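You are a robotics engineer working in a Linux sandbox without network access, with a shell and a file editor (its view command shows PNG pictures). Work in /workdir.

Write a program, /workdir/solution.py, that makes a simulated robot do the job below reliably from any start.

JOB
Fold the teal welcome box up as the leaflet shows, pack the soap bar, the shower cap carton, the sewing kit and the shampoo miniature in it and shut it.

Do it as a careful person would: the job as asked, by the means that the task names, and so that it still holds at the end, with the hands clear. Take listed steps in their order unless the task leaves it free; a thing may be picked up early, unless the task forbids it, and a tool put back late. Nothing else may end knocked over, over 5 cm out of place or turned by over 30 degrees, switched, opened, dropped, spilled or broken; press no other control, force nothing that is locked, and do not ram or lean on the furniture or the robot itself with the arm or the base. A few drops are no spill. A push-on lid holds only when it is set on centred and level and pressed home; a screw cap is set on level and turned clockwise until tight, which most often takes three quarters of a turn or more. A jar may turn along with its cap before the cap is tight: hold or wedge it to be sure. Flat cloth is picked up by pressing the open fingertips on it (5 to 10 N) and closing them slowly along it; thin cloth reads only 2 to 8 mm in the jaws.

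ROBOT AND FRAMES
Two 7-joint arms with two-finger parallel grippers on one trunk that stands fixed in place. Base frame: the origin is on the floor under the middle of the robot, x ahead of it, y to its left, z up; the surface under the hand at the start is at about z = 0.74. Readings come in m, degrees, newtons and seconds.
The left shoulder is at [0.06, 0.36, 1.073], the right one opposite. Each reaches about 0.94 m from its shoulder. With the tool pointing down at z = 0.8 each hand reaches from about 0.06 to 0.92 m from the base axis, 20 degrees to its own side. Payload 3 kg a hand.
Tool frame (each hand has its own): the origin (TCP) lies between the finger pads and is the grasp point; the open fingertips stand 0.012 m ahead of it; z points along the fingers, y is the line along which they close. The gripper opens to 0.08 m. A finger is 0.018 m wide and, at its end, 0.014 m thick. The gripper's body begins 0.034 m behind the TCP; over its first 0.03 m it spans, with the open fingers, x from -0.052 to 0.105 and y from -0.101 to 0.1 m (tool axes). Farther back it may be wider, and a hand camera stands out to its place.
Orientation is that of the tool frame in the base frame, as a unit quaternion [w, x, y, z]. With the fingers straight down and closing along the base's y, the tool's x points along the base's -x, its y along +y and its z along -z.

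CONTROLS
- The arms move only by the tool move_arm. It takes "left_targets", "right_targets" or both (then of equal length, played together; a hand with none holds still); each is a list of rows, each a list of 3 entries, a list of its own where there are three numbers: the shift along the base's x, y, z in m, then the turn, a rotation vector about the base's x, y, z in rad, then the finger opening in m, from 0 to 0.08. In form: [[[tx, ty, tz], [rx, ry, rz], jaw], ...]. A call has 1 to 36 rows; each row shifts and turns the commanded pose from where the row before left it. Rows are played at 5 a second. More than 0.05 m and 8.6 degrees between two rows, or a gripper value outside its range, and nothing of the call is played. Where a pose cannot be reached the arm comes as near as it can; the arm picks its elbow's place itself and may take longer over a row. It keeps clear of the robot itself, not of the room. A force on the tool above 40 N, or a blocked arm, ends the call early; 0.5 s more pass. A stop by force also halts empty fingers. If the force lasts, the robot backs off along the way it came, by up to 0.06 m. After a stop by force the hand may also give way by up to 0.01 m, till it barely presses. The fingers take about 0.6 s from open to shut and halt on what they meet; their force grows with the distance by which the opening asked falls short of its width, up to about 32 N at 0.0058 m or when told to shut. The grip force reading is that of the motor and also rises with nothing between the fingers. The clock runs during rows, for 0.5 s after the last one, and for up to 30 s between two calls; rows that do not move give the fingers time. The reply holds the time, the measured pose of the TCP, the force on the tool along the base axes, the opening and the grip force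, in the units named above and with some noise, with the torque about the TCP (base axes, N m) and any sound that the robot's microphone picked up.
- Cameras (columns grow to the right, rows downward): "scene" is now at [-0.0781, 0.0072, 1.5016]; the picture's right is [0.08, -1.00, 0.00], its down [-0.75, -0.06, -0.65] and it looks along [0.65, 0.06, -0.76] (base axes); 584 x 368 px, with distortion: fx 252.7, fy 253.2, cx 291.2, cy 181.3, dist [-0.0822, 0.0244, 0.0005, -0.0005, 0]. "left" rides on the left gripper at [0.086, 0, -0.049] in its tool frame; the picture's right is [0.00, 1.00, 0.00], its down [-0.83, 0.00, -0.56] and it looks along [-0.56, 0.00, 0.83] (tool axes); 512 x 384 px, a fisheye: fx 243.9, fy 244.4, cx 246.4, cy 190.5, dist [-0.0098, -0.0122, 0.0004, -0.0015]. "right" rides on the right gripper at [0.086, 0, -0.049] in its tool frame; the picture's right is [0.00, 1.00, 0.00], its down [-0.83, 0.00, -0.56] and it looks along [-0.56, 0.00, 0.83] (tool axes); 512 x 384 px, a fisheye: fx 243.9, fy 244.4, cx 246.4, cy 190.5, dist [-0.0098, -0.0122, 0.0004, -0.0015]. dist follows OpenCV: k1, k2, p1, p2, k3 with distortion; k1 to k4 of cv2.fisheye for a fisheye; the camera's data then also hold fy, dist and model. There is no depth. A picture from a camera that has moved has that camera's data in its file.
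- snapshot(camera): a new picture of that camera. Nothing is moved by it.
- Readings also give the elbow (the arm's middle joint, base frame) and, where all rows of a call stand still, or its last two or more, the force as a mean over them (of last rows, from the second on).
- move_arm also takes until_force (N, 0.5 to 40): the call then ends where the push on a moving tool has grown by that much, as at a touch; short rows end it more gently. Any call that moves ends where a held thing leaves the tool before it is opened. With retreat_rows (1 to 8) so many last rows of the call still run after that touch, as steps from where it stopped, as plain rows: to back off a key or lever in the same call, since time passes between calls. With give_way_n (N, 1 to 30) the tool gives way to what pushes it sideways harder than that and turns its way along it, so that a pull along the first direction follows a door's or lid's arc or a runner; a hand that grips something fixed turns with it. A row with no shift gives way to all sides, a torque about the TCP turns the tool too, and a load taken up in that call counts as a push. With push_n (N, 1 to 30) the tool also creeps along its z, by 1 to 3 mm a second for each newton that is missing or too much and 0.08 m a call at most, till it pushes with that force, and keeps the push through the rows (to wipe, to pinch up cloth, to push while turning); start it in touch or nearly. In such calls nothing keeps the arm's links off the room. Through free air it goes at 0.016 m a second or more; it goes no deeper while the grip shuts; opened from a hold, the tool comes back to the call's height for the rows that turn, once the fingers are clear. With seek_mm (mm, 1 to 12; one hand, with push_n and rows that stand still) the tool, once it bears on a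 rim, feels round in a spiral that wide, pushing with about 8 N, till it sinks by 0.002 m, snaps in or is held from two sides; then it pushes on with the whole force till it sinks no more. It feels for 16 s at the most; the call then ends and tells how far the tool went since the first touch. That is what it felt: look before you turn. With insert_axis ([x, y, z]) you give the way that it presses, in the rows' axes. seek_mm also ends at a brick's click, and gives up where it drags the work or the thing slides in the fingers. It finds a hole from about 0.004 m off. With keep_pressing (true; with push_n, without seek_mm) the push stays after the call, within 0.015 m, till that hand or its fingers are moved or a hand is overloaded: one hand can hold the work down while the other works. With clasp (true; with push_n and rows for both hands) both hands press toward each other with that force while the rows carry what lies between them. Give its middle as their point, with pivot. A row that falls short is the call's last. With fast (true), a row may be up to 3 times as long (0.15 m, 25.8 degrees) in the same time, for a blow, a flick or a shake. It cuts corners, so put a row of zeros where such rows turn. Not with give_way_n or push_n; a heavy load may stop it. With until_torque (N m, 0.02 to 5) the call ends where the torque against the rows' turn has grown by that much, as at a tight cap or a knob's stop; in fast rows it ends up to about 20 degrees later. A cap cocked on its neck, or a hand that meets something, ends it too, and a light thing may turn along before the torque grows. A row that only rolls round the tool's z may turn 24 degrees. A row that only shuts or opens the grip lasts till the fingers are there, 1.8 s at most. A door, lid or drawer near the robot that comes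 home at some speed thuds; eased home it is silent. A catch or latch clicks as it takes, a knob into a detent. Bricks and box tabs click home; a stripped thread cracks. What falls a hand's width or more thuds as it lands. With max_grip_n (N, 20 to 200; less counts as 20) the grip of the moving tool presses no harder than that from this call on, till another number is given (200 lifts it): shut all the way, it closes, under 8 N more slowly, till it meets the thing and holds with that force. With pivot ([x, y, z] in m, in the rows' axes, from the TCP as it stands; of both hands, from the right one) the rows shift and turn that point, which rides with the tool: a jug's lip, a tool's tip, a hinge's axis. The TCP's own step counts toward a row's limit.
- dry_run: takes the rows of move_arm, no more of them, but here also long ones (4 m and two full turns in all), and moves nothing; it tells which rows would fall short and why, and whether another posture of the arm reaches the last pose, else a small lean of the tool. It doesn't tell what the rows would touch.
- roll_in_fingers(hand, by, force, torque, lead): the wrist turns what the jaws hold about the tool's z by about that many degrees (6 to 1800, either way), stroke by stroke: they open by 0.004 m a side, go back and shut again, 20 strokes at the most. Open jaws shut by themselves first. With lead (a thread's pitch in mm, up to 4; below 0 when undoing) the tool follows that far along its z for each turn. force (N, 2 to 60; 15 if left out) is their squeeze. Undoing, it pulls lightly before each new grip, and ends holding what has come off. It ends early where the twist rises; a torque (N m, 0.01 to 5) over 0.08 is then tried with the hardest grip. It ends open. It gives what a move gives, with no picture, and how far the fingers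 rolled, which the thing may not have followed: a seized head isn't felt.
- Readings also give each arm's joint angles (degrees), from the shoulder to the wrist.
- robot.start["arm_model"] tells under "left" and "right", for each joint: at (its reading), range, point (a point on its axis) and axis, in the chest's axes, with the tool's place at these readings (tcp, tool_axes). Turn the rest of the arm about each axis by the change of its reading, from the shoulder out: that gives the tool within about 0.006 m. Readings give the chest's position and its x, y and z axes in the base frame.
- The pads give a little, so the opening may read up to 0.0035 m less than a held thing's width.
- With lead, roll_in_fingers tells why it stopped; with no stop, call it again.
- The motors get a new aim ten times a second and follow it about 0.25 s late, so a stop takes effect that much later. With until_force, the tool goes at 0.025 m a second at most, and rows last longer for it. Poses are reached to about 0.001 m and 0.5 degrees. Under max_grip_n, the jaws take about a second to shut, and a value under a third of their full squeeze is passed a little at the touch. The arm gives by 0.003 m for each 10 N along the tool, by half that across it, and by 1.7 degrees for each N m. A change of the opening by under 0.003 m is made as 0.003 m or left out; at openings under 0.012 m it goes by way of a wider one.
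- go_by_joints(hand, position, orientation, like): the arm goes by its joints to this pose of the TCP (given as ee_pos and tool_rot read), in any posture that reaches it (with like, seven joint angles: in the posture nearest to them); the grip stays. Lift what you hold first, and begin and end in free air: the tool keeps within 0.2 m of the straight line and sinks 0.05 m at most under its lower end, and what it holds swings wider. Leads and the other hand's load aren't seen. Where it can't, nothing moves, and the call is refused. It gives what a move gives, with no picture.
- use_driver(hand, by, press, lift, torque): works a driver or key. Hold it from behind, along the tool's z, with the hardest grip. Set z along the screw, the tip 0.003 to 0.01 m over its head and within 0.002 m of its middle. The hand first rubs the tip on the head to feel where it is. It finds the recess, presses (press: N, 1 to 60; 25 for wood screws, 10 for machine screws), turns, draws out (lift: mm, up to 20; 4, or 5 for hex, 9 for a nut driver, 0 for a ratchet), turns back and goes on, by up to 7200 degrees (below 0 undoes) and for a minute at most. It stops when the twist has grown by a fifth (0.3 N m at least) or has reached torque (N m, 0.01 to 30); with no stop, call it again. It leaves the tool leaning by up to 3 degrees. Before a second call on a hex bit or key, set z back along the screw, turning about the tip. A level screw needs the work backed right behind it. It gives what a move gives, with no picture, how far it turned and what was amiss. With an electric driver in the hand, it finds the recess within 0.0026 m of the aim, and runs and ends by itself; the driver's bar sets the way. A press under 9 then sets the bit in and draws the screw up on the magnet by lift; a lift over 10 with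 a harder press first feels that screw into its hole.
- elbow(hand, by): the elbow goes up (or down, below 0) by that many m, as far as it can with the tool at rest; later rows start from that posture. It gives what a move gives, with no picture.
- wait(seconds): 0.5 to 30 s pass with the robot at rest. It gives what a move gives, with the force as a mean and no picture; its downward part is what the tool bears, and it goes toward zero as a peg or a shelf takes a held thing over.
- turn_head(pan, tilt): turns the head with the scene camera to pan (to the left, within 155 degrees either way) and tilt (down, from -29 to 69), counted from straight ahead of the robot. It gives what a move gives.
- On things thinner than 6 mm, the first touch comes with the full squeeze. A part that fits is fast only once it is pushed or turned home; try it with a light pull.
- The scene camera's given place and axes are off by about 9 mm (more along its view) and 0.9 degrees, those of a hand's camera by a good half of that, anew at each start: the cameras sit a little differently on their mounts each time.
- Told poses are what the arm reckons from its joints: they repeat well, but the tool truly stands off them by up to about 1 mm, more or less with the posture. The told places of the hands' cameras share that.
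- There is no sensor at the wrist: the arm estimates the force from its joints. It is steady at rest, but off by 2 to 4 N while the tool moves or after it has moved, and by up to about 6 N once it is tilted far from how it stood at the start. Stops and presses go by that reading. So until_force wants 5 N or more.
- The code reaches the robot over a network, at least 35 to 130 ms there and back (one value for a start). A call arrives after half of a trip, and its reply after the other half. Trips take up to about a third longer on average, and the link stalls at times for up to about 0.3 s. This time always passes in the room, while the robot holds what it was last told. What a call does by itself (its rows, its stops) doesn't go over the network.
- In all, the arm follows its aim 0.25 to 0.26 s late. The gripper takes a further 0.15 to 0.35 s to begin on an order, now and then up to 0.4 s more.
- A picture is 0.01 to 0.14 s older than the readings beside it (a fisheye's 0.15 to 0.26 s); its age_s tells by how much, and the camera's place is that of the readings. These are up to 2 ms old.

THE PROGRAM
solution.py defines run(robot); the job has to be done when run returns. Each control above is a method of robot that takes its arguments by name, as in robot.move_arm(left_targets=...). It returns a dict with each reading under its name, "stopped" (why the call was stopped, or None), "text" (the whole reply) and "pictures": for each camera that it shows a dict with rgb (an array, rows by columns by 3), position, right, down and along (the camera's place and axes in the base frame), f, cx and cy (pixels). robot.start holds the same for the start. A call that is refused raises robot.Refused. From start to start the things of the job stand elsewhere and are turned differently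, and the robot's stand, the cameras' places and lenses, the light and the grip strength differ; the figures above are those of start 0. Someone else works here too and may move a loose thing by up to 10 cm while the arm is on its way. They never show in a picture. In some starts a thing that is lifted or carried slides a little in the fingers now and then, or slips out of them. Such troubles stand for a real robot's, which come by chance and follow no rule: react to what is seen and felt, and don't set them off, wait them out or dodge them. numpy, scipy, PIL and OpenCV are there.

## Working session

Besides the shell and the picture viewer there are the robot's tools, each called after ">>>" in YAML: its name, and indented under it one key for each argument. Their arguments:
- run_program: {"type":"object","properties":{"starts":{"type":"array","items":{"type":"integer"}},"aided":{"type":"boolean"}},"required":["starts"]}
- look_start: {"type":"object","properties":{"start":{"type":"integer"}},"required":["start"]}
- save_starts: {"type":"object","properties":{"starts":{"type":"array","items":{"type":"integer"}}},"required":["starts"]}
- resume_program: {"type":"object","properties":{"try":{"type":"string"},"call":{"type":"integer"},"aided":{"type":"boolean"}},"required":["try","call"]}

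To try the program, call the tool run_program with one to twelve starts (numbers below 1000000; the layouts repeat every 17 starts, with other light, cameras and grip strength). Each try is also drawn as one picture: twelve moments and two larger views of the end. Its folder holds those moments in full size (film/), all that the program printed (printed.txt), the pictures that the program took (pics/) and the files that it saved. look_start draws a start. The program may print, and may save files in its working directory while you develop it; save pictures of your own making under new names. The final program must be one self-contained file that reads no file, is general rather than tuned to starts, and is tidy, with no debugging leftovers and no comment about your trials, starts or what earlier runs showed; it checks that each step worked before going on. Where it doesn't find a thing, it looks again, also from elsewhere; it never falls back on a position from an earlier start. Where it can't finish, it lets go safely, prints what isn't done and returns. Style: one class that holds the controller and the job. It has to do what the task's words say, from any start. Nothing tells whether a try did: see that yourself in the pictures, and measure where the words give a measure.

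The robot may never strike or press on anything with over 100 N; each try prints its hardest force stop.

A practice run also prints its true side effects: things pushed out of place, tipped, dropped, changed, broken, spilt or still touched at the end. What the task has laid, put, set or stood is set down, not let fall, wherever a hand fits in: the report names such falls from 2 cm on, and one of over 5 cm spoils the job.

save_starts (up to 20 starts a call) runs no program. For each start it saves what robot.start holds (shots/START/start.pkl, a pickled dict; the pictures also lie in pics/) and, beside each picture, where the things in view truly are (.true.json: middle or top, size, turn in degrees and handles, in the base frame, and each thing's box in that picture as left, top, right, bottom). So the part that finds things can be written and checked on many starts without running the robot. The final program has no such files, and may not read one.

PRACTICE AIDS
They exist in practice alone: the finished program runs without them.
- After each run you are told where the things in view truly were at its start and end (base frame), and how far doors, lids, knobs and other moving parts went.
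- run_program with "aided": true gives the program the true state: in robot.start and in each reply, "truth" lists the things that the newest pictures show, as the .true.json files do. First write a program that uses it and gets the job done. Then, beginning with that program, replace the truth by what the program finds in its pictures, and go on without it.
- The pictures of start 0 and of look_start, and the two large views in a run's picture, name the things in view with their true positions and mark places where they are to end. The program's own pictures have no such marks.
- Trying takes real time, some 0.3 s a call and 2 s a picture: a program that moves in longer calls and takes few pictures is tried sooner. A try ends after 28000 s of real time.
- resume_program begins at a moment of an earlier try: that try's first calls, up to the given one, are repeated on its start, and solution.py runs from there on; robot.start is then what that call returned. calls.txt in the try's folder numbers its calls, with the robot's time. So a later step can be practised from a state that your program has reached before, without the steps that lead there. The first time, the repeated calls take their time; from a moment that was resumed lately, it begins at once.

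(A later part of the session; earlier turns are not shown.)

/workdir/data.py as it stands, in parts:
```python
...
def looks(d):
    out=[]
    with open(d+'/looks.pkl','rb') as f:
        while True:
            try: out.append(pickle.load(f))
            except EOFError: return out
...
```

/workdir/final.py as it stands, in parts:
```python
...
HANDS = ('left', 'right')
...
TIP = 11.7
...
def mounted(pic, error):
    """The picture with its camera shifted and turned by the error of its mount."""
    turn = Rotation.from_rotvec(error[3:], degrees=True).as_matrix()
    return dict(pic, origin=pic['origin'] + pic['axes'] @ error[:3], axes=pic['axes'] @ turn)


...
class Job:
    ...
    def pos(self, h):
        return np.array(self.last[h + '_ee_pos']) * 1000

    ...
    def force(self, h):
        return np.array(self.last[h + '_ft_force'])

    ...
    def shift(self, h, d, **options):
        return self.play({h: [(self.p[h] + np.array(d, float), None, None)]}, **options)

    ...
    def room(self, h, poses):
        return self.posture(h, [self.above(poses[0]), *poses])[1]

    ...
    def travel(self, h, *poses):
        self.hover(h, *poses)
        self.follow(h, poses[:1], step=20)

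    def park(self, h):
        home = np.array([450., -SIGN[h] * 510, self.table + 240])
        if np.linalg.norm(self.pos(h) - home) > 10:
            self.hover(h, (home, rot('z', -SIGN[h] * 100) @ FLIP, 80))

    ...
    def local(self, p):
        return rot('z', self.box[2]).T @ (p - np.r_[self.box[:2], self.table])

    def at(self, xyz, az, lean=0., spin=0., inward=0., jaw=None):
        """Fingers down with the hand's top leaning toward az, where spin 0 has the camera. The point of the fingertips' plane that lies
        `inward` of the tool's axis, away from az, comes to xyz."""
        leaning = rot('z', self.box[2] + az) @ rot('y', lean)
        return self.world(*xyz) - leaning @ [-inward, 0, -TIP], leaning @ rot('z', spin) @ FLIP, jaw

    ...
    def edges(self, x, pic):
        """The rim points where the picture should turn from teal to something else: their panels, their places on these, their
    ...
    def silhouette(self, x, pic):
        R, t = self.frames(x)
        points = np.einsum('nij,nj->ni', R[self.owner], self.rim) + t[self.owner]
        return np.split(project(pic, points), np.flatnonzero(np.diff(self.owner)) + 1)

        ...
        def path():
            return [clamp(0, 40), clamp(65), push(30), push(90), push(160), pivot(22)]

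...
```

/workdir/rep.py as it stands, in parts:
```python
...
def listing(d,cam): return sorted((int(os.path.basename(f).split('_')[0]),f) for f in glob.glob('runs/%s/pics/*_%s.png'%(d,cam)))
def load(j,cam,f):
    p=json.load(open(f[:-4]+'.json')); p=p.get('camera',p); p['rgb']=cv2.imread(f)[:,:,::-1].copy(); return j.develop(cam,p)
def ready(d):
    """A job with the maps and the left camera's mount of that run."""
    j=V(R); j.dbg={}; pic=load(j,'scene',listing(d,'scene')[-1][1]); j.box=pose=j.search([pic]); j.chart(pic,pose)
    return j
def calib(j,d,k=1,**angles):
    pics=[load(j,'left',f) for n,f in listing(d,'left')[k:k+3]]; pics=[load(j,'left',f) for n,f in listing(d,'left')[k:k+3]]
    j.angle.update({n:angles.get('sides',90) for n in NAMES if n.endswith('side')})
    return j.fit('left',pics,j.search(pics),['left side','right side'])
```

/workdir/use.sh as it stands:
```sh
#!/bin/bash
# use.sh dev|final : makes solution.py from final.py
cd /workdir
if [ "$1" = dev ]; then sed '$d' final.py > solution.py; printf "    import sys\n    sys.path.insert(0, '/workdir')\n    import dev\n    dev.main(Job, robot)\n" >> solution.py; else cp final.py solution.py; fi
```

```bash
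cd /workdir; for d in runs/088_start126 runs/088_start133; do echo $d; sed -n '/== pack/,/== shut/p' $d/log.txt | cut -c1-150; done;  sed -n '/== pack/,/== shut/p' runs/088_start141/log.txt | cut -c1-150 | head -12;  sed -n '/== pack/,/== shut/p' runs/088_start131/log.txt | cut -c1-150 | grep -A6 -B6 missed
```

```text
runs/088_start126
== pack #708
#711 L29 soap ba  [577. 156. 126.   4.] local [-145. -331.] err [-0.5 -1. ] 0 z0 tilt 0
#716 L30 soap ba  [552. 136. 126.   4.] local [-115. -321.] err [ 3.2 -1.9] 0 z0 tilt 0
The soap bar: it is not where it was.
#720 L31 soap ba  [552. 139. 125.   4.] local [-116. -324.] err [ 0.4 -0.3] 0 z0 tilt 0
#725 L32 soap ba  [553. 140. 125.   4.] local [-118. -324.] err [0.5 1.4] 0 z0 tilt 0
#728 carry.gri:968 L [-118.  -323.9    9. ] F[1 0 3] w53.5 g19 | 
   ! #730 stopped in row 1 (left hand): the held thing left the tool; the commanded pose is now the measured o
#733 set_d.gri:989 L [-116.2 -324.7   21.3] F[ 1 -1  1] w8.0 g0 | 
The soap bar: it was missed or lost, or the hand was stopped.
#738 L33 soap ba  [550. 138. 126.   4.] local [-114. -323.] err [ 0.5 -0.3] 0 z0 tilt 0
#743 L34 soap ba  [552. 139. 126.   4.] local [-116. -324.] err [0.7 1.7] 2 z0 tilt 0
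#746 carry.gri:968 L [-116.3 -323.5    9.7] F[0 2 2] w53.5 g19 | 
#754 set_d.gri:989 L [45.4  1.6 55.2] F[0 1 1] w61.5 g0 | 
#759 L35 soap ba  [ 518. -248.   -4.    4.] local [46. 30.] err [-7.8 -8. ] 76 z-18 tilt 90
#759 L36 l 1 ok 264 12/0 556,-244,206 [ 1.4 -1.8  0.7] lfe=82/90 WT=90/82 IW=90/97  
#764 L37 soap ba  [ 538. -245.   11.    4.] local [17. -7.] err [ -8.4 -28.1] -89 z-18 tilt 90
The soap bar: it is not where it was.
#768 L38 soap ba NONE  truth [ 509. -242.  770.]
#768 L39 l 1 ok 262 11/0 555,-244,206 [ 0.5 -1.   0.6] lfe=80/90 WT=90/82 IW=90/97  
#771 L40 soap ba  [ 507. -255.   35.    4.] local [ 48. -11.] err [-12.4   3.8] -65 z-18 tilt 90
#771 L41 l 1 ok 279 7/0 554,-245,206 [-0.5 -2.4  0.8] lfe=82/90 WT=90/82 IW=90/97  
#776 L42 soap ba  [ 451. -350.   80.   29.] local [140.  48.] err [-96.6  76.3] -20 z8 tilt 90
The soap bar: it is not where it was.
#780 L43 soap ba NONE  truth [ 509. -242.  770.]
#780 L44 l 1 ok 319 19/0 555,-244,206 [-0.2 -1.   0.9] lfe=81/90 WT=90/82 IW=90/97  
#783 L45 soap ba  [ 516. -252.    8.    4.] local [ 39. -10.] err [-11.   -4.7] 88 z-18 tilt 90
#783 L46 l 1 ok 270 5/0 554,-245,206 [-0.7 -2.5  0.9] WT=90/82 IW=90/97  
#786 L47 shower   [629.  75. 118.   4.] local [-209. -254.] err [1.2 0.6] 0 z0 tilt 0
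#791 L48 shower   [628.  73. 117.   4.] local [-208. -252.] err [ 2.8 -1. ] 0 z0 tilt 0
#794 carry.gri:968 L [-207.5 -252.     9.1] F[1 2 0] w35.0 g18 | 
#802 set_d.gri:989 L [-45.4   1.7   9.7] F[1 0 3] w42.8 g0 | 
#807 L49 shower   [ 595. -225.  118.    4.] local [-45.  -0.] err [1.2 0.4] 2 z1 tilt 0
#807 L50 l 1 ok 148 1/0 556,-245,206 [ 1.  -2.5  0.8] lfe=80/90 WT=90/82 IW=90/97  
#817 L51 shower   [ 612. -216.  117.    4.] local [-63.  -1.] err [1.6 0.5] 1 z0 tilt 0
#817 L52 l 1 ok 136 3/0 556,-245,206 [ 1.2 -2.5  0.8] lfe=79/90 WT=90/82 IW=90/97  
#820 L53 sewing   [506. 111. 120.   4.] local [-113. -341.] err [-0.  -0.8] 0 z0 tilt 0
#825 L54 sewing   [507. 109. 120.   4.] local [-113. -339.] err [ 1.8 -1.6] 0 z0 tilt 0
#828 carry.gri:968 L [-112.9 -339.2    9.5] F[1 2 1] w35.5 g19 | 
#836 set_d.gri:989 L [-0.3 -0.1 25.5] F[1 1 1] w43.5 g0 | 
#841 L55 sewing   [ 556. -247.   27.   17.] local [1. 1.] err [ 1.2 -1.4] 1 z-2 tilt 0
#841 L56 l 1 ok 240 4/0 555,-244,206 [ 0.3 -1.4  0.7] lfe=79/90 WT=90/82 IW=90/97  
#846 L57 sewing   [ 551. -246.   27.   18.] local [5. 0.] err [-2.7  0.9] 1 z-1 tilt 0
#849 carry.gri:968 L [ 4.8  0.5 24.1] F[0 1 0] w35.5 g18 | 
#857 set_d.gri:989 L [ 0.4  0.3 23.8] F[0 1 2] w43.5 g0 | 
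#862 L58 sewing   [ 569. -240.   26.    4.] local [-14.   2.] err [ 3.2 -2.4] 5 z-11 tilt 28
#862 L59 l 1 ok 239 4/0 555,-244,206 [ 0.2 -1.5  0.7] lfe=79/90 WT=90/82 IW=90/97  
#867 L60 sewing   [ 565. -238.   20.   23.] local [-12.  -1.] err [0.4 0.6] -0 z9 tilt 28
#870 carry.gri:968 L [-11.9  -1.2  28.9] F[1 0 0] w35.2 g19 | 
#878 set_d.gri:989 L [ 0.1 -0.  34.6] F[0 0 0] w43.2 g0 | 
#883 L61 sewing   [ 565. -242.   28.    4.] local [-10.   3.] err [ 4.2 -3. ] 6 z-13 tilt 32
#883 L62 l 1 ok 240 5/0 555,-244,206 [ 0.2 -1.5  0.7] lfe=80/90 WT=90/82 IW=90/97  
#897 L63 sewing   [ 556. -221.   26.    4.] local [-11. -21.] err [ 3.1 -2.4] 4 z-10 tilt 24
#897 L64 l 1 ok 246 4/0 555,-244,206 [ 0.4 -1.5  0.7] lfe=81/90 WT=90/82 IW=90/97  
#900 L65 shampoo  [553.  36. 132.   4.] local [-121. -252.] err [-4.   0.7] 4 z0 tilt 0
#907 L66 shampoo  [549.  41. 127.   4.] local [-120. -258.] err [-10.6   0.4] -1 z0 tilt 0
#910 carry.gri:968 R [-119.5 -258.5    9.8] F[0 0 1] w31.5 g18 | 
#918 set_d.gri:989 R [-0.1 40.3 25.3] F[0 1 1] w39.5 g0 | 
#923 L67 shampoo  [ 581. -279.   32.    4.] local [-8. 43.] err [-3.8 -1. ] 4 z-9 tilt 24
#923 L68 r 1 ok 234 3/0 555,-243,205 [ 0.  -0.1 -0.2] WT=90/82 IW=90/97  
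#935 L69 shampoo  [ 581. -252.    0.    4.] local [-20.  20.] err [-0.7 -0.8] 1 z-7 tilt 19
#935 L70 l 1 ok 234 2/0 555,-244,206 [ 0.8 -1.5  0.7] WT=90/82 IW=90/97  
#942 L71 shampoo  [ 573. -251.   -0.   12.] local [-13.  13.] err [-9.1  0.3] 0 z2 tilt 19
#949 L72 shampoo  [ 566. -250.   -0.    4.] local [-7. 10.] err [-14.8   0.6] 0 z-7 tilt 19
The shampoo miniature: it is not where it was.
#955 L73 shampoo  [ 579. -251.    1.    4.] local [-18.  17.] err [-1.8 -0.4] 2 z-7 tilt 19
#955 L74 l 1 ok 215 2/0 555,-244,206 [ 1.  -1.4  0.9] lfe=79/90 WT=90/82 IW=90/97  
#962 L75 shampoo  [ 572. -250.   -1.   12.] local [-13.  14.] err [-8.7  0.5] 0 z2 tilt 19
#969 L76 shampoo  [ 571. -250.   -0.   12.] local [-12.  13.] err [-9.7  0.5] 0 z2 tilt 19
The shampoo miniature: the fingers found no room beside it.
#977 L77 shampoo  [ 578. -252.    1.    4.] local [-17.  17.] err [-3.1 -0.9] 2 z-7 tilt 19
#977 L78 l 1 ok 217 2/0 553,-244,206 [ 0.2 -1.6  0.7] lfe=79/90 WT=90/82 IW=90/97  
#984 L79 shampoo  [ 566. -250.   -0.    4.] local [-9. 11.] err [-15.4   0.6] 0 z-7 tilt 19
#991 L80 shampoo  [ 571. -250.   -0.   12.] local [-13.  13.] err [-9.2  0.8] 0 z2 tilt 19
The shampoo miniature: the fingers found no room beside it.
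#999 L81 shampoo  [ 579. -252.    2.    4.] local [-20.  18.] err [-1.3 -0.6] 2 z-7 tilt 19
#999 L82 l 1 ok 219 1/0 554,-244,206 [ 1.2 -1.3  0.8] lfe=78/90 WT=90/82 IW=90/97  
#1005 L83 l 2 ok 551 6/0 553,-244,206 [-0.  -1.4  0.8] lfe=78/90 WT=90/82 IW=90/97  
== shut #1005
runs/088_start133
== pack #678
#681 L28 soap ba NONE  truth [597. 156. 752.]
#684 L29 soap ba  [597. 156. 154.   4.] local [-170. -306.] err [-0.1 -0.4] 0 z0 tilt 0
#689 L30 soap ba  [598. 155. 154.   4.] local [-171. -305.] err [ 1.6 -0.6] 0 z0 tilt 0
#692 carry.gri:968 L [-170.9 -304.7    9.2] F[2 1 0] w36.3 g18 | 
   ! #694 stopped in row 1 (left hand): the held thing left the tool; the commanded pose is now the measured o
#697 set_d.gri:989 L [-169.7 -306.6   20.5] F[ 1  0 -2] w8.2 g0 | 
The soap bar: it was missed or lost, or the hand was stopped.
#702 L31 soap ba NONE  truth [595. 157. 752.]
#705 L32 soap ba  [595. 157. 154.   4.] local [-168. -309.] err [-0.6  0.2] 0 z0 tilt 0
#710 L33 soap ba  [596. 156. 154.   4.] local [-170. -307.] err [ 1.7 -0.1] 0 z0 tilt 0
#713 carry.gri:968 L [-169.9 -307.6    9.3] F[ 0 -1  0] w36.3 g20 | 
   ! #715 stopped in row 1 (left hand): the held thing left the tool; the commanded pose is now the measured o
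The soap bar: it was missed or lost, or the hand was stopped.
#721 L34 soap ba NONE  truth [593. 158. 752.]
#724 L35 soap ba  [594. 158. 156.   4.] local [-168. -310.] err [0.5 0.3] 0 z0 tilt 0
#729 L36 soap ba  [595. 157. 154.   4.] local [-168. -308.] err [ 2.2 -0.6] -0 z0 tilt 0
#732 carry.gri:968 L [-168.2 -308.1    9.5] F[ 1  0 -1] w36.3 g19 | 
#740 set_d.gri:989 L [44.4  1.5  8.1] F[ 1  0 -1] w44.5 g0 | 
#745 L37 soap ba  [ 499. -204.  112.    4.] local [45. -2.] err [-1.2 -0. ] 2 z1 tilt 0
#745 L38 l 1 ok 297 14/0 541,-190,200 [ 0.2 -0.   0.4] WT=90/80 IW=90/99  
#755 L39 soap ba  [ 483. -210.  112.    4.] local [62. -1.] err [-1.4  1.1] 2 z0 tilt 0
#755 L40 l 1 ok 334 10/0 541,-189,200 [0.6 0.7 0.3] WT=90/80 IW=90/99  
#758 L41 shower   [679. 110. 145.   4.] local [-233. -233.] err [0.1 1.5] 0 z0 tilt 0
#763 L42 shower   [681. 108. 145.   4.] local [-235. -231.] err [2.7 1.2] 0 z0 tilt 0
#766 carry.gri:968 L [-234.5 -230.9    9.6] F[ 1  0 -3] w34.7 g18 | 
#774 set_d.gri:989 L [-45.1   1.    8.2] F[ 0  0 -1] w42.5 g0 | 
#779 L43 shower   [ 583. -172.  111.    4.] local [-46.  -1.] err [-0.7  0.6] 0 z1 tilt 0
#779 L44 l 1 ok 193 2/0 541,-190,200 [ 0.4 -0.3  0.3] WT=90/80 IW=90/99  
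#789 L45 shower   [ 600. -165.  110.    4.] local [-64.  -3.] err [-0.7  0.4] 0 z1 tilt 0
#789 L46 l 1 ok 180 2/0 541,-190,200 [ 0.2 -0.4  0.4] WT=90/80 IW=90/99  
#792 L47 sewing   [554.  83. 148.   4.] local [-109. -252.] err [-0.7  0.1] 2 z0 tilt 0
#797 L48 sewing   [557.  82. 147.   4.] local [-111. -250.] err [2.3 0.4] 0 z0 tilt 0
#800 carry.gri:968 L [-110.6 -249.7    9.1] F[1 1 0] w35.5 g19 | 
#808 set_d.gri:989 L [1.3 0.  8.1] F[ 0  1 -1] w43.3 g0 | 
#813 L49 sewing   [ 536. -191.   20.    4.] local [ 4. -1.] err [-0.3  0.7] 0 z1 tilt 0
#813 L50 l 1 ok 226 4/0 540,-190,200 [0.  0.2 0.3] WT=90/80 IW=90/99  
#823 L51 sewing   [ 531. -173.   20.    4.] local [  3. -18.] err [-0.4  0.7] -0 z1 tilt 0
#823 L52 l 1 ok 226 5/0 541,-190,200 [0.2 0.2 0.3] WT=90/80 IW=90/99  
#826 L53 shampoo  [633.  38. 158.   4.] local [-165. -182.] err [-2.8  0.7] 2 z0 tilt 0
#831 L54 shampoo  [625.  40. 155.   4.] local [-158. -186.] err [-11.2  -0.7] -1 z0 tilt 0
#834 carry.gri:968 L [-158.6 -186.4    9.3] F[ 1  0 -1] w31.6 g17 | 
#842 set_d.gri:989 L [-0.9 39.8  8.3] F[ 2  0 -1] w39.4 g0 | 
#847 L55 shampoo  [ 560. -225.   21.    4.] local [-6. 40.] err [-4.9 -0. ] 1 z1 tilt 0
#847 L56 l 1 ok 219 4/0 540,-190,200 [-0.   0.2  0.3] WT=90/80 IW=90/99  
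#861 L57 shampoo  [ 555. -205.   20.    4.] local [-8. 19.] err [-4.2  0.6] 0 z1 tilt 0
#861 L58 l 1 ok 227 4/0 541,-190,200 [0.3 0.2 0.2] WT=90/80 IW=90/99  
#867 L59 l 2 ok 573 7/0 541,-191,200 [ 0.2 -1.   0.3] WT=90/80 IW=90/99  
== shut #867
== pack #626
#629 L24 soap ba  [594. 168. 130.   4.] local [-161. -330.] err [ 0.9 -0.3] -1 z0 tilt 0
#634 L25 soap ba  [596. 168. 131.   4.] local [-163. -329.] err [2.2 1.1] 0 z0 tilt 0
#637 carry.gri:968 L [-162.6 -328.7    9.3] F[1 0 2] w36.4 g16 | 
   ! #638 stopped in row 2 (left hand): the held thing left the tool; the commanded pose is now the measured o
The soap bar: it was missed or lost, or the hand was stopped.
#644 L26 soap ba  [593. 168. 130.   4.] local [-159. -330.] err [ 0.  -0.3] 0 z0 tilt 0
#649 L27 soap ba  [594. 168. 130.   4.] local [-161. -329.] err [1.3 0.8] 0 z0 tilt 0
#652 carry.gri:968 L [-161.2 -329.4    9.4] F[1 0 3] w36.4 g16 | 
#660 set_d.gri:989 L [44.7  1.6  8.3] F[1 0 3] w44.4 g0 | 
#665 L28 soap ba  [ 497. -208.  109.    4.] local [44. -0.] err [ 0.6 -0.3] 2 z1 tilt 0
#665 L29 l 1 ok 361 13/0 537,-199,198 [ 0.1 -1.6 -0. ] WT=90/80 IW=90/99  
#710 L40 sewing   [ 534. -172.   18.    4.] local [ -1. -20.] err [ 0.4 -0.6] -2 z1 tilt 0
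#710 L41 l 1 ok 230 5/0 540,-191,-161 [-0.7  0.2 -0.8] WT=90/80 IW=90/99  
#713 L42 shampoo  [556. 132.  84.   4.] local [-122. -299.] err [-6.8  1. ] -4 z0 tilt 0
#718 L43 shampoo  [555. 127.  86.   4.] local [-119. -295.] err [-2.2 -0.3] -2 z0 tilt 0
#721 carry.gri:968 L [-118.6 -294.9    8.4] F[-2  0  0] w31.6 g18 | 
   ! #724 stopped in row 1 (left hand): the held thing left the tool; the commanded pose is now the measured o
The shampoo miniature: it was missed or lost, or the hand was stopped.
#730 L44 shampoo  [559. -58.  16.   4.] local [ -62. -119.] err [-7.1 -0.1] -4 z4 tilt 0
#735 L45 shampoo  [558. -57.  20.   4.] local [ -61. -120.] err [-6.8 -0.8] 0 z4 tilt 0
#738 carry.gri:968 L [ -61.8 -119.8    8.8] F[-2  1  1] w31.3 g18 | 
#746 set_d.gri:989 L [-0.4 40.2 11.8] F[-1  0  0] w39.4 g0 | 
#751 L46 shampoo  [ 552. -227.   19.    4.] local [ 1. 39.] err [-6.2 -0.6] 0 z0 tilt 0
#751 L47 l 1 ok 230 5/0 541,-190,-161 [ 0.3  0.9 -0.8] WT=90/80 IW=90/99  
```

```bash
cd /workdir; sed -n 744,760p runs/088_start126/calls.txt; cat data.py; python3 - <<'E'
import data,cv2,numpy as np
L=list(data.looks('runs/088_start126'))
ims=[]
for k in (34,35,37,38,45,49,55,58,81):
    p=L[k]['pics'][0]; im=cv2.imdecode(p['rgb'],1)[...,::-1].copy(); cv2.putText(im,'L%d %s'%(k,L[k]['n']),(5,15),0,0.5,(0,255,255),1); ims.append(im)
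cv2.imwrite('/tmp/t.png',np.vstack([np.hstack(ims[i:i+3]) for i in (0,3,6)]))
E
```

```text
744 1301.8 s move_arm
745 1303.8 s move_arm
746 1305.6 s move_arm
747 1306.6 s move_arm
748 1309.2 s move_arm
749 1309.9 s move_arm
750 1312.3 s move_arm
751 1313.5 s move_arm
752 1314.8 s move_arm
753 1316.3 s move_arm
754 1317.3 s move_arm
755 1318.3 s move_arm
756 1319.1 s move_arm
757 1320.3 s go_by_joints
758 1321.5 s move_arm
759 1321.6 s snapshot
760 1323.8 s move_arm
import pickle,glob,os,numpy as np
def looks(d):
    out=[]
    with open(d+'/looks.pkl','rb') as f:
        while True:
            try: out.append(pickle.load(f))
            except EOFError: return out
def first(d):
    with open(d+'/looks.pkl','rb') as f: return pickle.load(f)
def runs(pat='runs/0[7-9]*'): return [d for d in sorted(glob.glob(pat)) if os.path.exists(d+'/looks.pkl')]
def number(d): return int(d.split('start')[-1])
```

View /tmp/t.png

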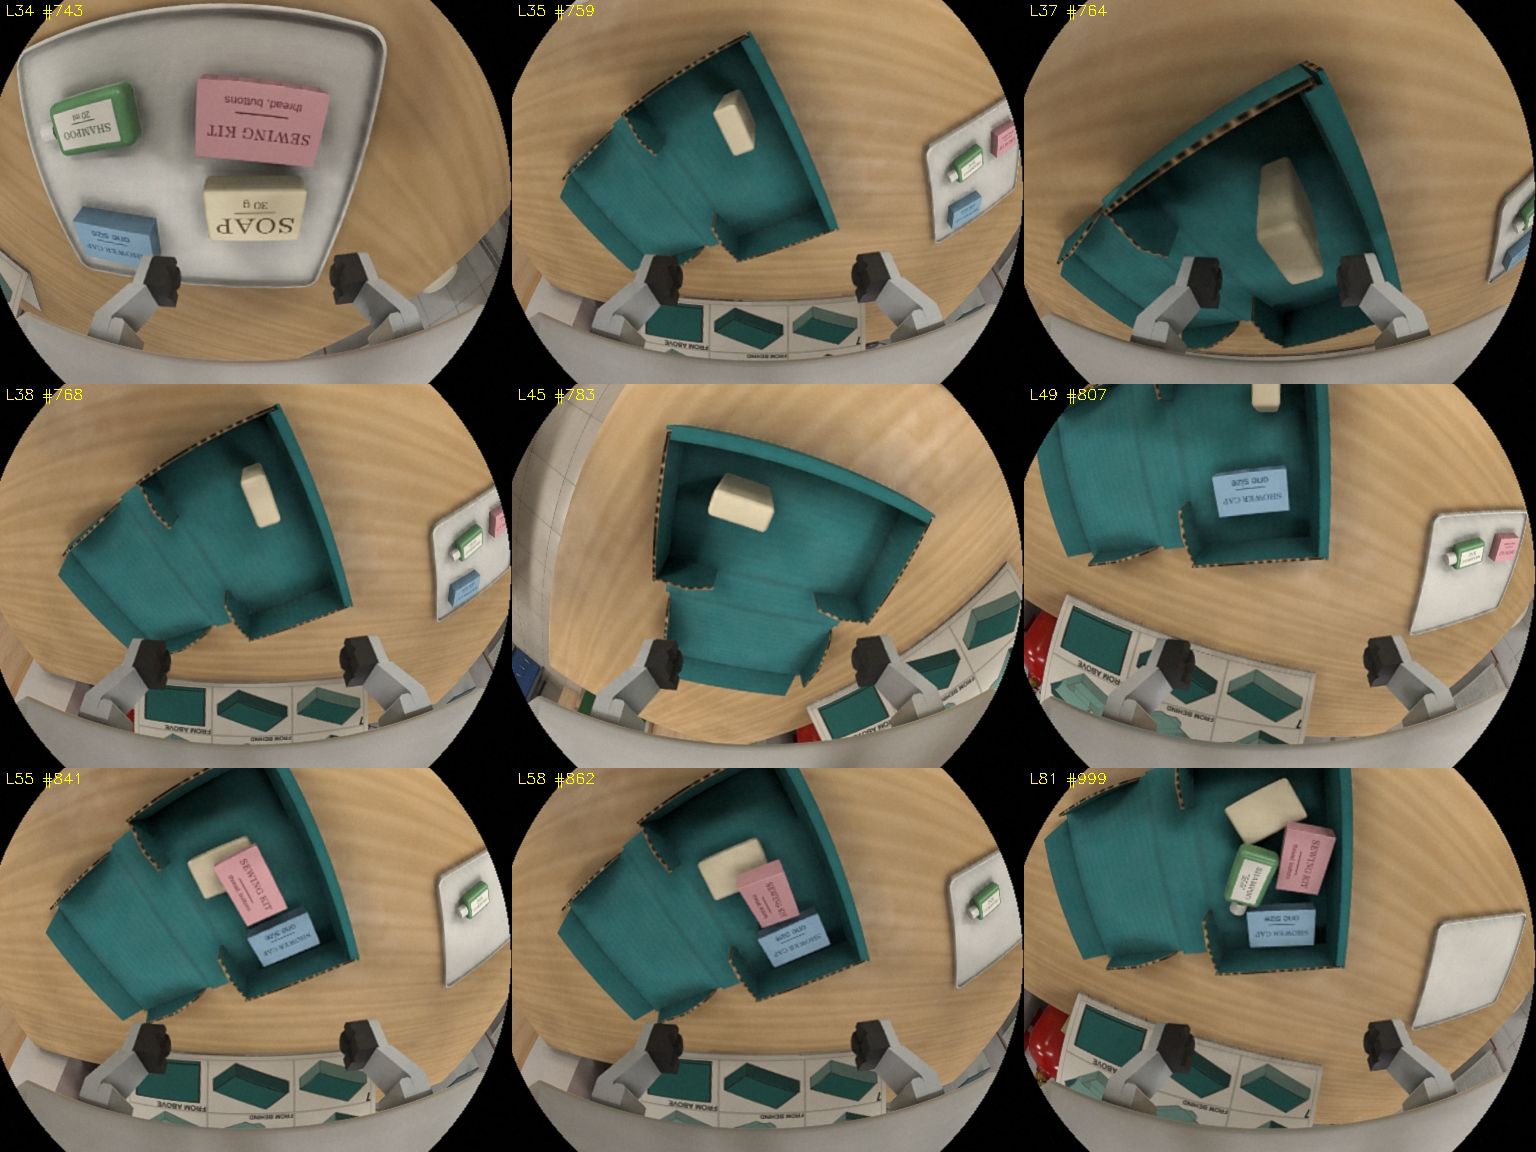

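```bash
cd /workdir; cp exp.py /tmp/exp_run.py; cat > exp.py <<'E'
for h in HANDS: j.park(h)
j.box=np.array([555.,-244,206])
for spin in (0,180,90,-90):
    p=j.at((45,1,55),0,0,spin,0,54)
    print('spin',spin,'room',j.room('left',[p,j.at((45,1,10),0,0,spin)]))
    try: j.travel('left',p,j.at((45,1,10),0,0,spin))
    except RuntimeError as e: print(e); continue
    for z, step in ((24, 5), (14, 2), (7.5, 1.5)):
        j.shift('left', [0, 0, min(0, j.table + TIP + z - j.p['left'][2])], step=step, until_force=7)
        print(j.last['time_s'],j.last['stopped'],j.local(j.pos('left'))-[0,0,TIP],j.force('left'),j.last['left_joint angles'])
E
./use.sh dev
```

```text
(no output)
```

>>> run_program:
  starts: [126]
  aided: true

```text
start 126: the program ran to its end; ended at 59 s after 29 calls; force stops 0; side effects: none; picture: runs/089_start126/film.png
truly, at the start (base frame, m): teal welcome box middle [0.565, -0.285, 0.741], turned -159.0 degrees; soap bar middle [0.578, 0.156, 0.752], turned -54.0 degrees; teal welcome box inside top [0.565, -0.287, 0.743], turned -159.0 degrees; shower cap carton middle [0.628, 0.076, 0.752], turned -63.0 degrees; sewing kit middle [0.507, 0.111, 0.752], turned -61.0 degrees; shampoo miniature middle [0.555, 0.032, 0.752], turned -52.0 degrees; amenity tray middle [0.566, 0.094, 0.745], turned -58.0 degrees; teal welcome box right front ear middle [0.426, -0.252, 0.741], turned to -0.0 degrees (shut 90.0, open 0.0); teal welcome box right side middle [0.456, -0.328, 0.741], turned to 0.0 degrees (shut 90.0, open 0.0); teal welcome box front wall middle [0.536, -0.211, 0.741], turned to -0.0 degrees (shut 90.0, open 0.0); teal welcome box wall top middle [0.527, -0.188, 0.741], turned to 0.0 degrees (shut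 90.0, open 0.0); teal welcome box inner wall middle [0.519, -0.167, 0.741], turned to 0.0 degrees (shut 90.0, open 0.0); teal welcome box right back ear middle [0.485, -0.401, 0.741], turned to 0.0 degrees (shut 90.0, open 0.0); teal welcome box back wall middle [0.594, -0.359, 0.741], turned to -0.0 degrees (shut 90.0, open 0.0); teal welcome box left front ear middle [0.644, -0.167, 0.741], turned to -0.0 degrees (shut 90.0, open 0.0); teal welcome box left side middle [0.674, -0.242, 0.741], turned to 0.0 degrees (shut 90.0, open 0.0)
truly, at the end (base frame, m): teal welcome box middle [0.565, -0.285, 0.741], turned -159.0 degrees; soap bar middle [0.578, 0.156, 0.752], turned -54.0 degrees; teal welcome box inside top [0.565, -0.287, 0.743], turned -159.0 degrees; shower cap carton middle [0.628, 0.076, 0.752], turned -63.0 degrees; sewing kit middle [0.507, 0.111, 0.752], turned -61.0 degrees; shampoo miniature middle [0.555, 0.032, 0.752], turned -52.0 degrees; teal welcome box front wall middle [0.536, -0.211, 0.741], turned to -0.0 degrees (shut 90.0, open 0.0); teal welcome box wall top middle [0.527, -0.188, 0.741], turned to 0.0 degrees (shut 90.0, open 0.0); teal welcome box right side middle [0.456, -0.328, 0.741], turned to 0.0 degrees (shut 90.0, open 0.0); teal welcome box right front ear middle [0.426, -0.252, 0.741], turned to -0.0 degrees (shut 90.0, open 0.0); teal welcome box inner wall middle [0.519, -0.167, 0.741], turned to 0.0 degrees (shut 90.0, open 0.0); teal welcome box back wall middle [0.594, -0.359, 0.741], turned to -0.0 degrees (shut 90.0, open 0.0); teal welcome box right back ear middle [0.485, -0.401, 0.741], turned to 0.0 degrees (shut 90.0, open 0.0); teal welcome box left side middle [0.674, -0.242, 0.741], turned to 0.0 degrees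 (shut 90.0, open 0.0); teal welcome box left front ear middle [0.644, -0.167, 0.741], turned to -0.0 degrees (shut 90.0, open 0.0); teal welcome box left back ear middle [0.702, -0.316, 0.741], turned to 0.0 degrees (shut 90.0, open 0.0)
truly, parts that move: teal welcome box right front ear turns from 90 (shut) to 0 (open) degrees: -0 at the start, -0 to -0 on the way, -0 at the end; teal welcome box right side turns from 90 (shut) to 0 (open) degrees: 0 at the start, 0 to 0 on the way, 0 at the end; teal welcome box front wall turns from 90 (shut) to 0 (open) degrees: -0 at the start, -0 to -0 on the way, -0 at the end; teal welcome box wall top turns from 90 (shut) to 0 (open) degrees: 0 at the start, 0 to 0 on the way, 0 at the end; teal welcome box inner wall turns from 90 (shut) to 0 (open) degrees: 0 at the start, 0 to 0 on the way, 0 at the end; teal welcome box right back ear turns from 90 (shut) to 0 (open) degrees: 0 at the start, 0 to 0 on the way, 0 at the end; teal welcome box back wall turns from 90 (shut) to 0 (open) degrees: -0 at the start, -0 to -0 on the way, -0 at the end; teal welcome box left front ear turns from 90 (shut) to 0 (open) degrees: -0 at the start, -0 to -0 on the way, -0 at the end
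```

```bash
cd /workdir; ./use.sh final; cat runs/089_start126/log.txt
```

```text
spin 0 room 29.961762648746433
19.6 None [45.2  0.9 24.5] [ 2.3 -0.3  0.1] [45.6, 66.0, 14.0, 59.0, -15.2, 56.7, 86.0]
21.1 None [44.7  0.9 14.4] [-0.1 -0.2  1.2] [45.8, 67.2, 13.8, 58.2, -15.2, 56.2, 86.0]
22.7 None [44.8  0.8  7.7] [ 1.4  0.  -0.1] [45.9, 68.1, 13.7, 57.6, -15.2, 55.9, 85.9]
spin 180 room 29.961828190358045
32.5 None [45.6  0.6 24.2] [ 0.9 -0.1 -0.4] [44.0, 66.3, 17.0, 59.1, -18.9, 57.0, -92.5]
34.2 None [45.   1.1 14.5] [ 0.6 -1.  -0.1] [44.2, 67.7, 16.8, 58.0, -19.0, 56.6, -92.6]
35.8 None [44.8  0.8  7.2] [ 1.1 -1.   0.9] [44.3, 68.6, 16.7, 57.5, -19.1, 56.3, -92.6]
spin 90 room 27.21060437706454
43.3 None [44.6  0.8 24.6] [ 0.5 -0.9  0.9] [37.1, 69.5, 29.8, 57.8, -32.7, 60.1, -177.8]
44.9 None [44.9  1.  14.5] [ 0.4 -0.9  0.2] [37.5, 70.8, 29.5, 56.9, -32.8, 59.6, -177.9]
46.5 None [45.2  1.2  7.7] [-0.2 -0.7  0.9] [37.7, 71.6, 29.3, 56.3, -32.9, 59.3, -177.9]
spin -90 room 29.961611799776925
56.0 None [44.6  0.9 24.7] [ 0.9 -2.8 -0.4] [46.0, 65.8, 13.2, 59.3, -14.3, 56.3, -4.7]
57.6 None [44.5  1.2 14.1] [ 0.8 -2.3 -0.4] [46.2, 67.1, 13.1, 58.4, -14.4, 55.9, -4.7]
59.2 None [45.   1.   7.7] [ 0.4 -1.4 -1.4] [46.3, 67.9, 13.0, 57.9, -14.4, 55.6, -4.7]
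end #29 59.2 real 39
```

```bash
cd /workdir; cp /tmp/exp_run.py exp.py; cat rep.py; cat /tmp/s100.py; grep -n "def \|^import\|^from" vtest.py
```

```text
"""Loads the pictures of an unlogged run."""
import glob,json,os,cv2,numpy as np,pickle
from vtest import *
def listing(d,cam): return sorted((int(os.path.basename(f).split('_')[0]),f) for f in glob.glob('runs/%s/pics/*_%s.png'%(d,cam)))
def load(j,cam,f):
    p=json.load(open(f[:-4]+'.json')); p=p.get('camera',p); p['rgb']=cv2.imread(f)[:,:,::-1].copy(); return j.develop(cam,p)
def ready(d):
    """A job with the maps and the left camera's mount of that run."""
    j=V(R); j.dbg={}; pic=load(j,'scene',listing(d,'scene')[-1][1]); j.box=pose=j.search([pic]); j.chart(pic,pose)
    return j
def calib(j,d,k=1,**angles):
    pics=[load(j,'left',f) for n,f in listing(d,'left')[k:k+3]]; pics=[load(j,'left',f) for n,f in listing(d,'left')[k:k+3]]
    j.angle.update({n:angles.get('sides',90) for n in NAMES if n.endswith('side')})
    return j.fit('left',pics,j.search(pics),['left side','right side'])
import sys; sys.path.insert(0,'/workdir')
from rep import *
d='085_start100'; j=ready(d); L=listing(d,'left')
print(calib(j,d),j.mount)
for n,f in L:
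    if n>1030: break
    pic=load(j,'left',f)
    if 900<n:
        x=j.spot('left',pic,'soap bar',pic['origin'][:2]+[40,0]); print(n,pic['origin'],x,[round(float(v),3) for v in j.white['left'][0]])
2:import sys,time,pickle,numpy as np,cv2,data,dev
3:from solution import *
7:    def debug(s,pic,*a): s.dbg[id(pic['rgb'])]=(pic,*a)
8:def draw(j,z=2):
15:def pics_of(j,l):
17:def charted(L):
19:def refit(j,l,mount=True):
```

```bash
cd /workdir; cat > /tmp/s124.py <<'E'
import sys; sys.path.insert(0,'/workdir')
from rep import *
np.set_printoptions(precision=1,suppress=True)
d='087_start124'; j=ready(d); L=dict(listing(d,'left'))
print(calib(j,d),j.mount,j.box)
def fit(ns,names):
    pics=[load(j,'left',L[n]) for n in ns]; ok=j.fit('left',pics,j.box,names)
    print(ns,ok,j.box,{k:round(v) for k,v in j.angle.items() if abs(v)>1})
    out=[]
    for p in pics:
        q=mounted(p,j.mount['left']); im=cv2.resize(p['rgb'],None,fx=2,fy=2,interpolation=cv2.INTER_CUBIC)[...,::-1].copy()
        x=np.r_[j.box,list(j.angle.values())]
        for u in j.edges(x,q)[2]: cv2.circle(im,tuple(np.int32(u*2+0.5)),1,(0,0,255),-1)
        c=np.int32(np.vstack(j.silhouette(x,q)).mean(0)*2); c=np.clip(c,[260,260],[764,508]); out.append(im[c[1]-260:c[1]+260,c[0]-260:c[0]+260])
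    return np.hstack(out)
j.angle.update({'left back ear':82,'right back ear':82})
fit([306,309],['left front ear','right front ear'])
fit([348,351],['wall top']); fit([393,396],['wall top'])
a=fit([427,430],['front wall','wall top'])
j.angle.update({'left side':90,'right side':90})
b=fit([484,487],['front wall','wall top','inner wall'])
c=fit([541,544],['front wall','wall top','inner wall'])
e=fit([637,640],['front wall','wall top','inner wall'])
cv2.imwrite('/tmp/t.png',np.vstack([np.hstack([a,b]),np.hstack([c,e])]))
E
python3 /tmp/s124.py
```

```text
True {'left': array([ 1.7, -0.9,  2. , -0. ,  0.2,  0.3])} [ 539.5 -209.5  199.9]
[306, 309] True [ 539.4 -209.7  199.8] {'left side': 87, 'left front ear': 87, 'left back ear': 84, 'right side': 88, 'right front ear': 88, 'right back ear': 85}
[348, 351] True [ 538.  -208.3  199.9] {'wall top': 3, 'left side': 87, 'left front ear': 87, 'left back ear': 84, 'right side': 88, 'right front ear': 87, 'right back ear': 85}
[393, 396] True [ 538.1 -208.8  199.9] {'wall top': 11, 'left side': 88, 'left front ear': 87, 'left back ear': 84, 'right side': 88, 'right front ear': 87, 'right back ear': 85}
[427, 430] True [ 538.5 -209.6  199.9] {'front wall': 32, 'wall top': 12, 'left side': 87, 'left front ear': 87, 'left back ear': 85, 'right side': 88, 'right front ear': 86, 'right back ear': 86}
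[484, 487] True [ 544.3 -221.2  199.4] {'front wall': 46, 'wall top': 60, 'inner wall': 27, 'left side': 91, 'left front ear': 87, 'left back ear': 87, 'right side': 90, 'right front ear': 86, 'right back ear': 88}
[541, 544] True [ 542.7 -218.5  199.1] {'front wall': 49, 'wall top': 39, 'inner wall': 70, 'left side': 92, 'left front ear': 87, 'left back ear': 87, 'right side': 91, 'right front ear': 84, 'right back ear': 88}
[637, 640] True [ 541.8 -221.9  198.9] {'front wall': 81, 'wall top': 42, 'inner wall': 62, 'left side': 92, 'left front ear': 85, 'left back ear': 86, 'right side': 90, 'right front ear': 83, 'right back ear': 88}
```

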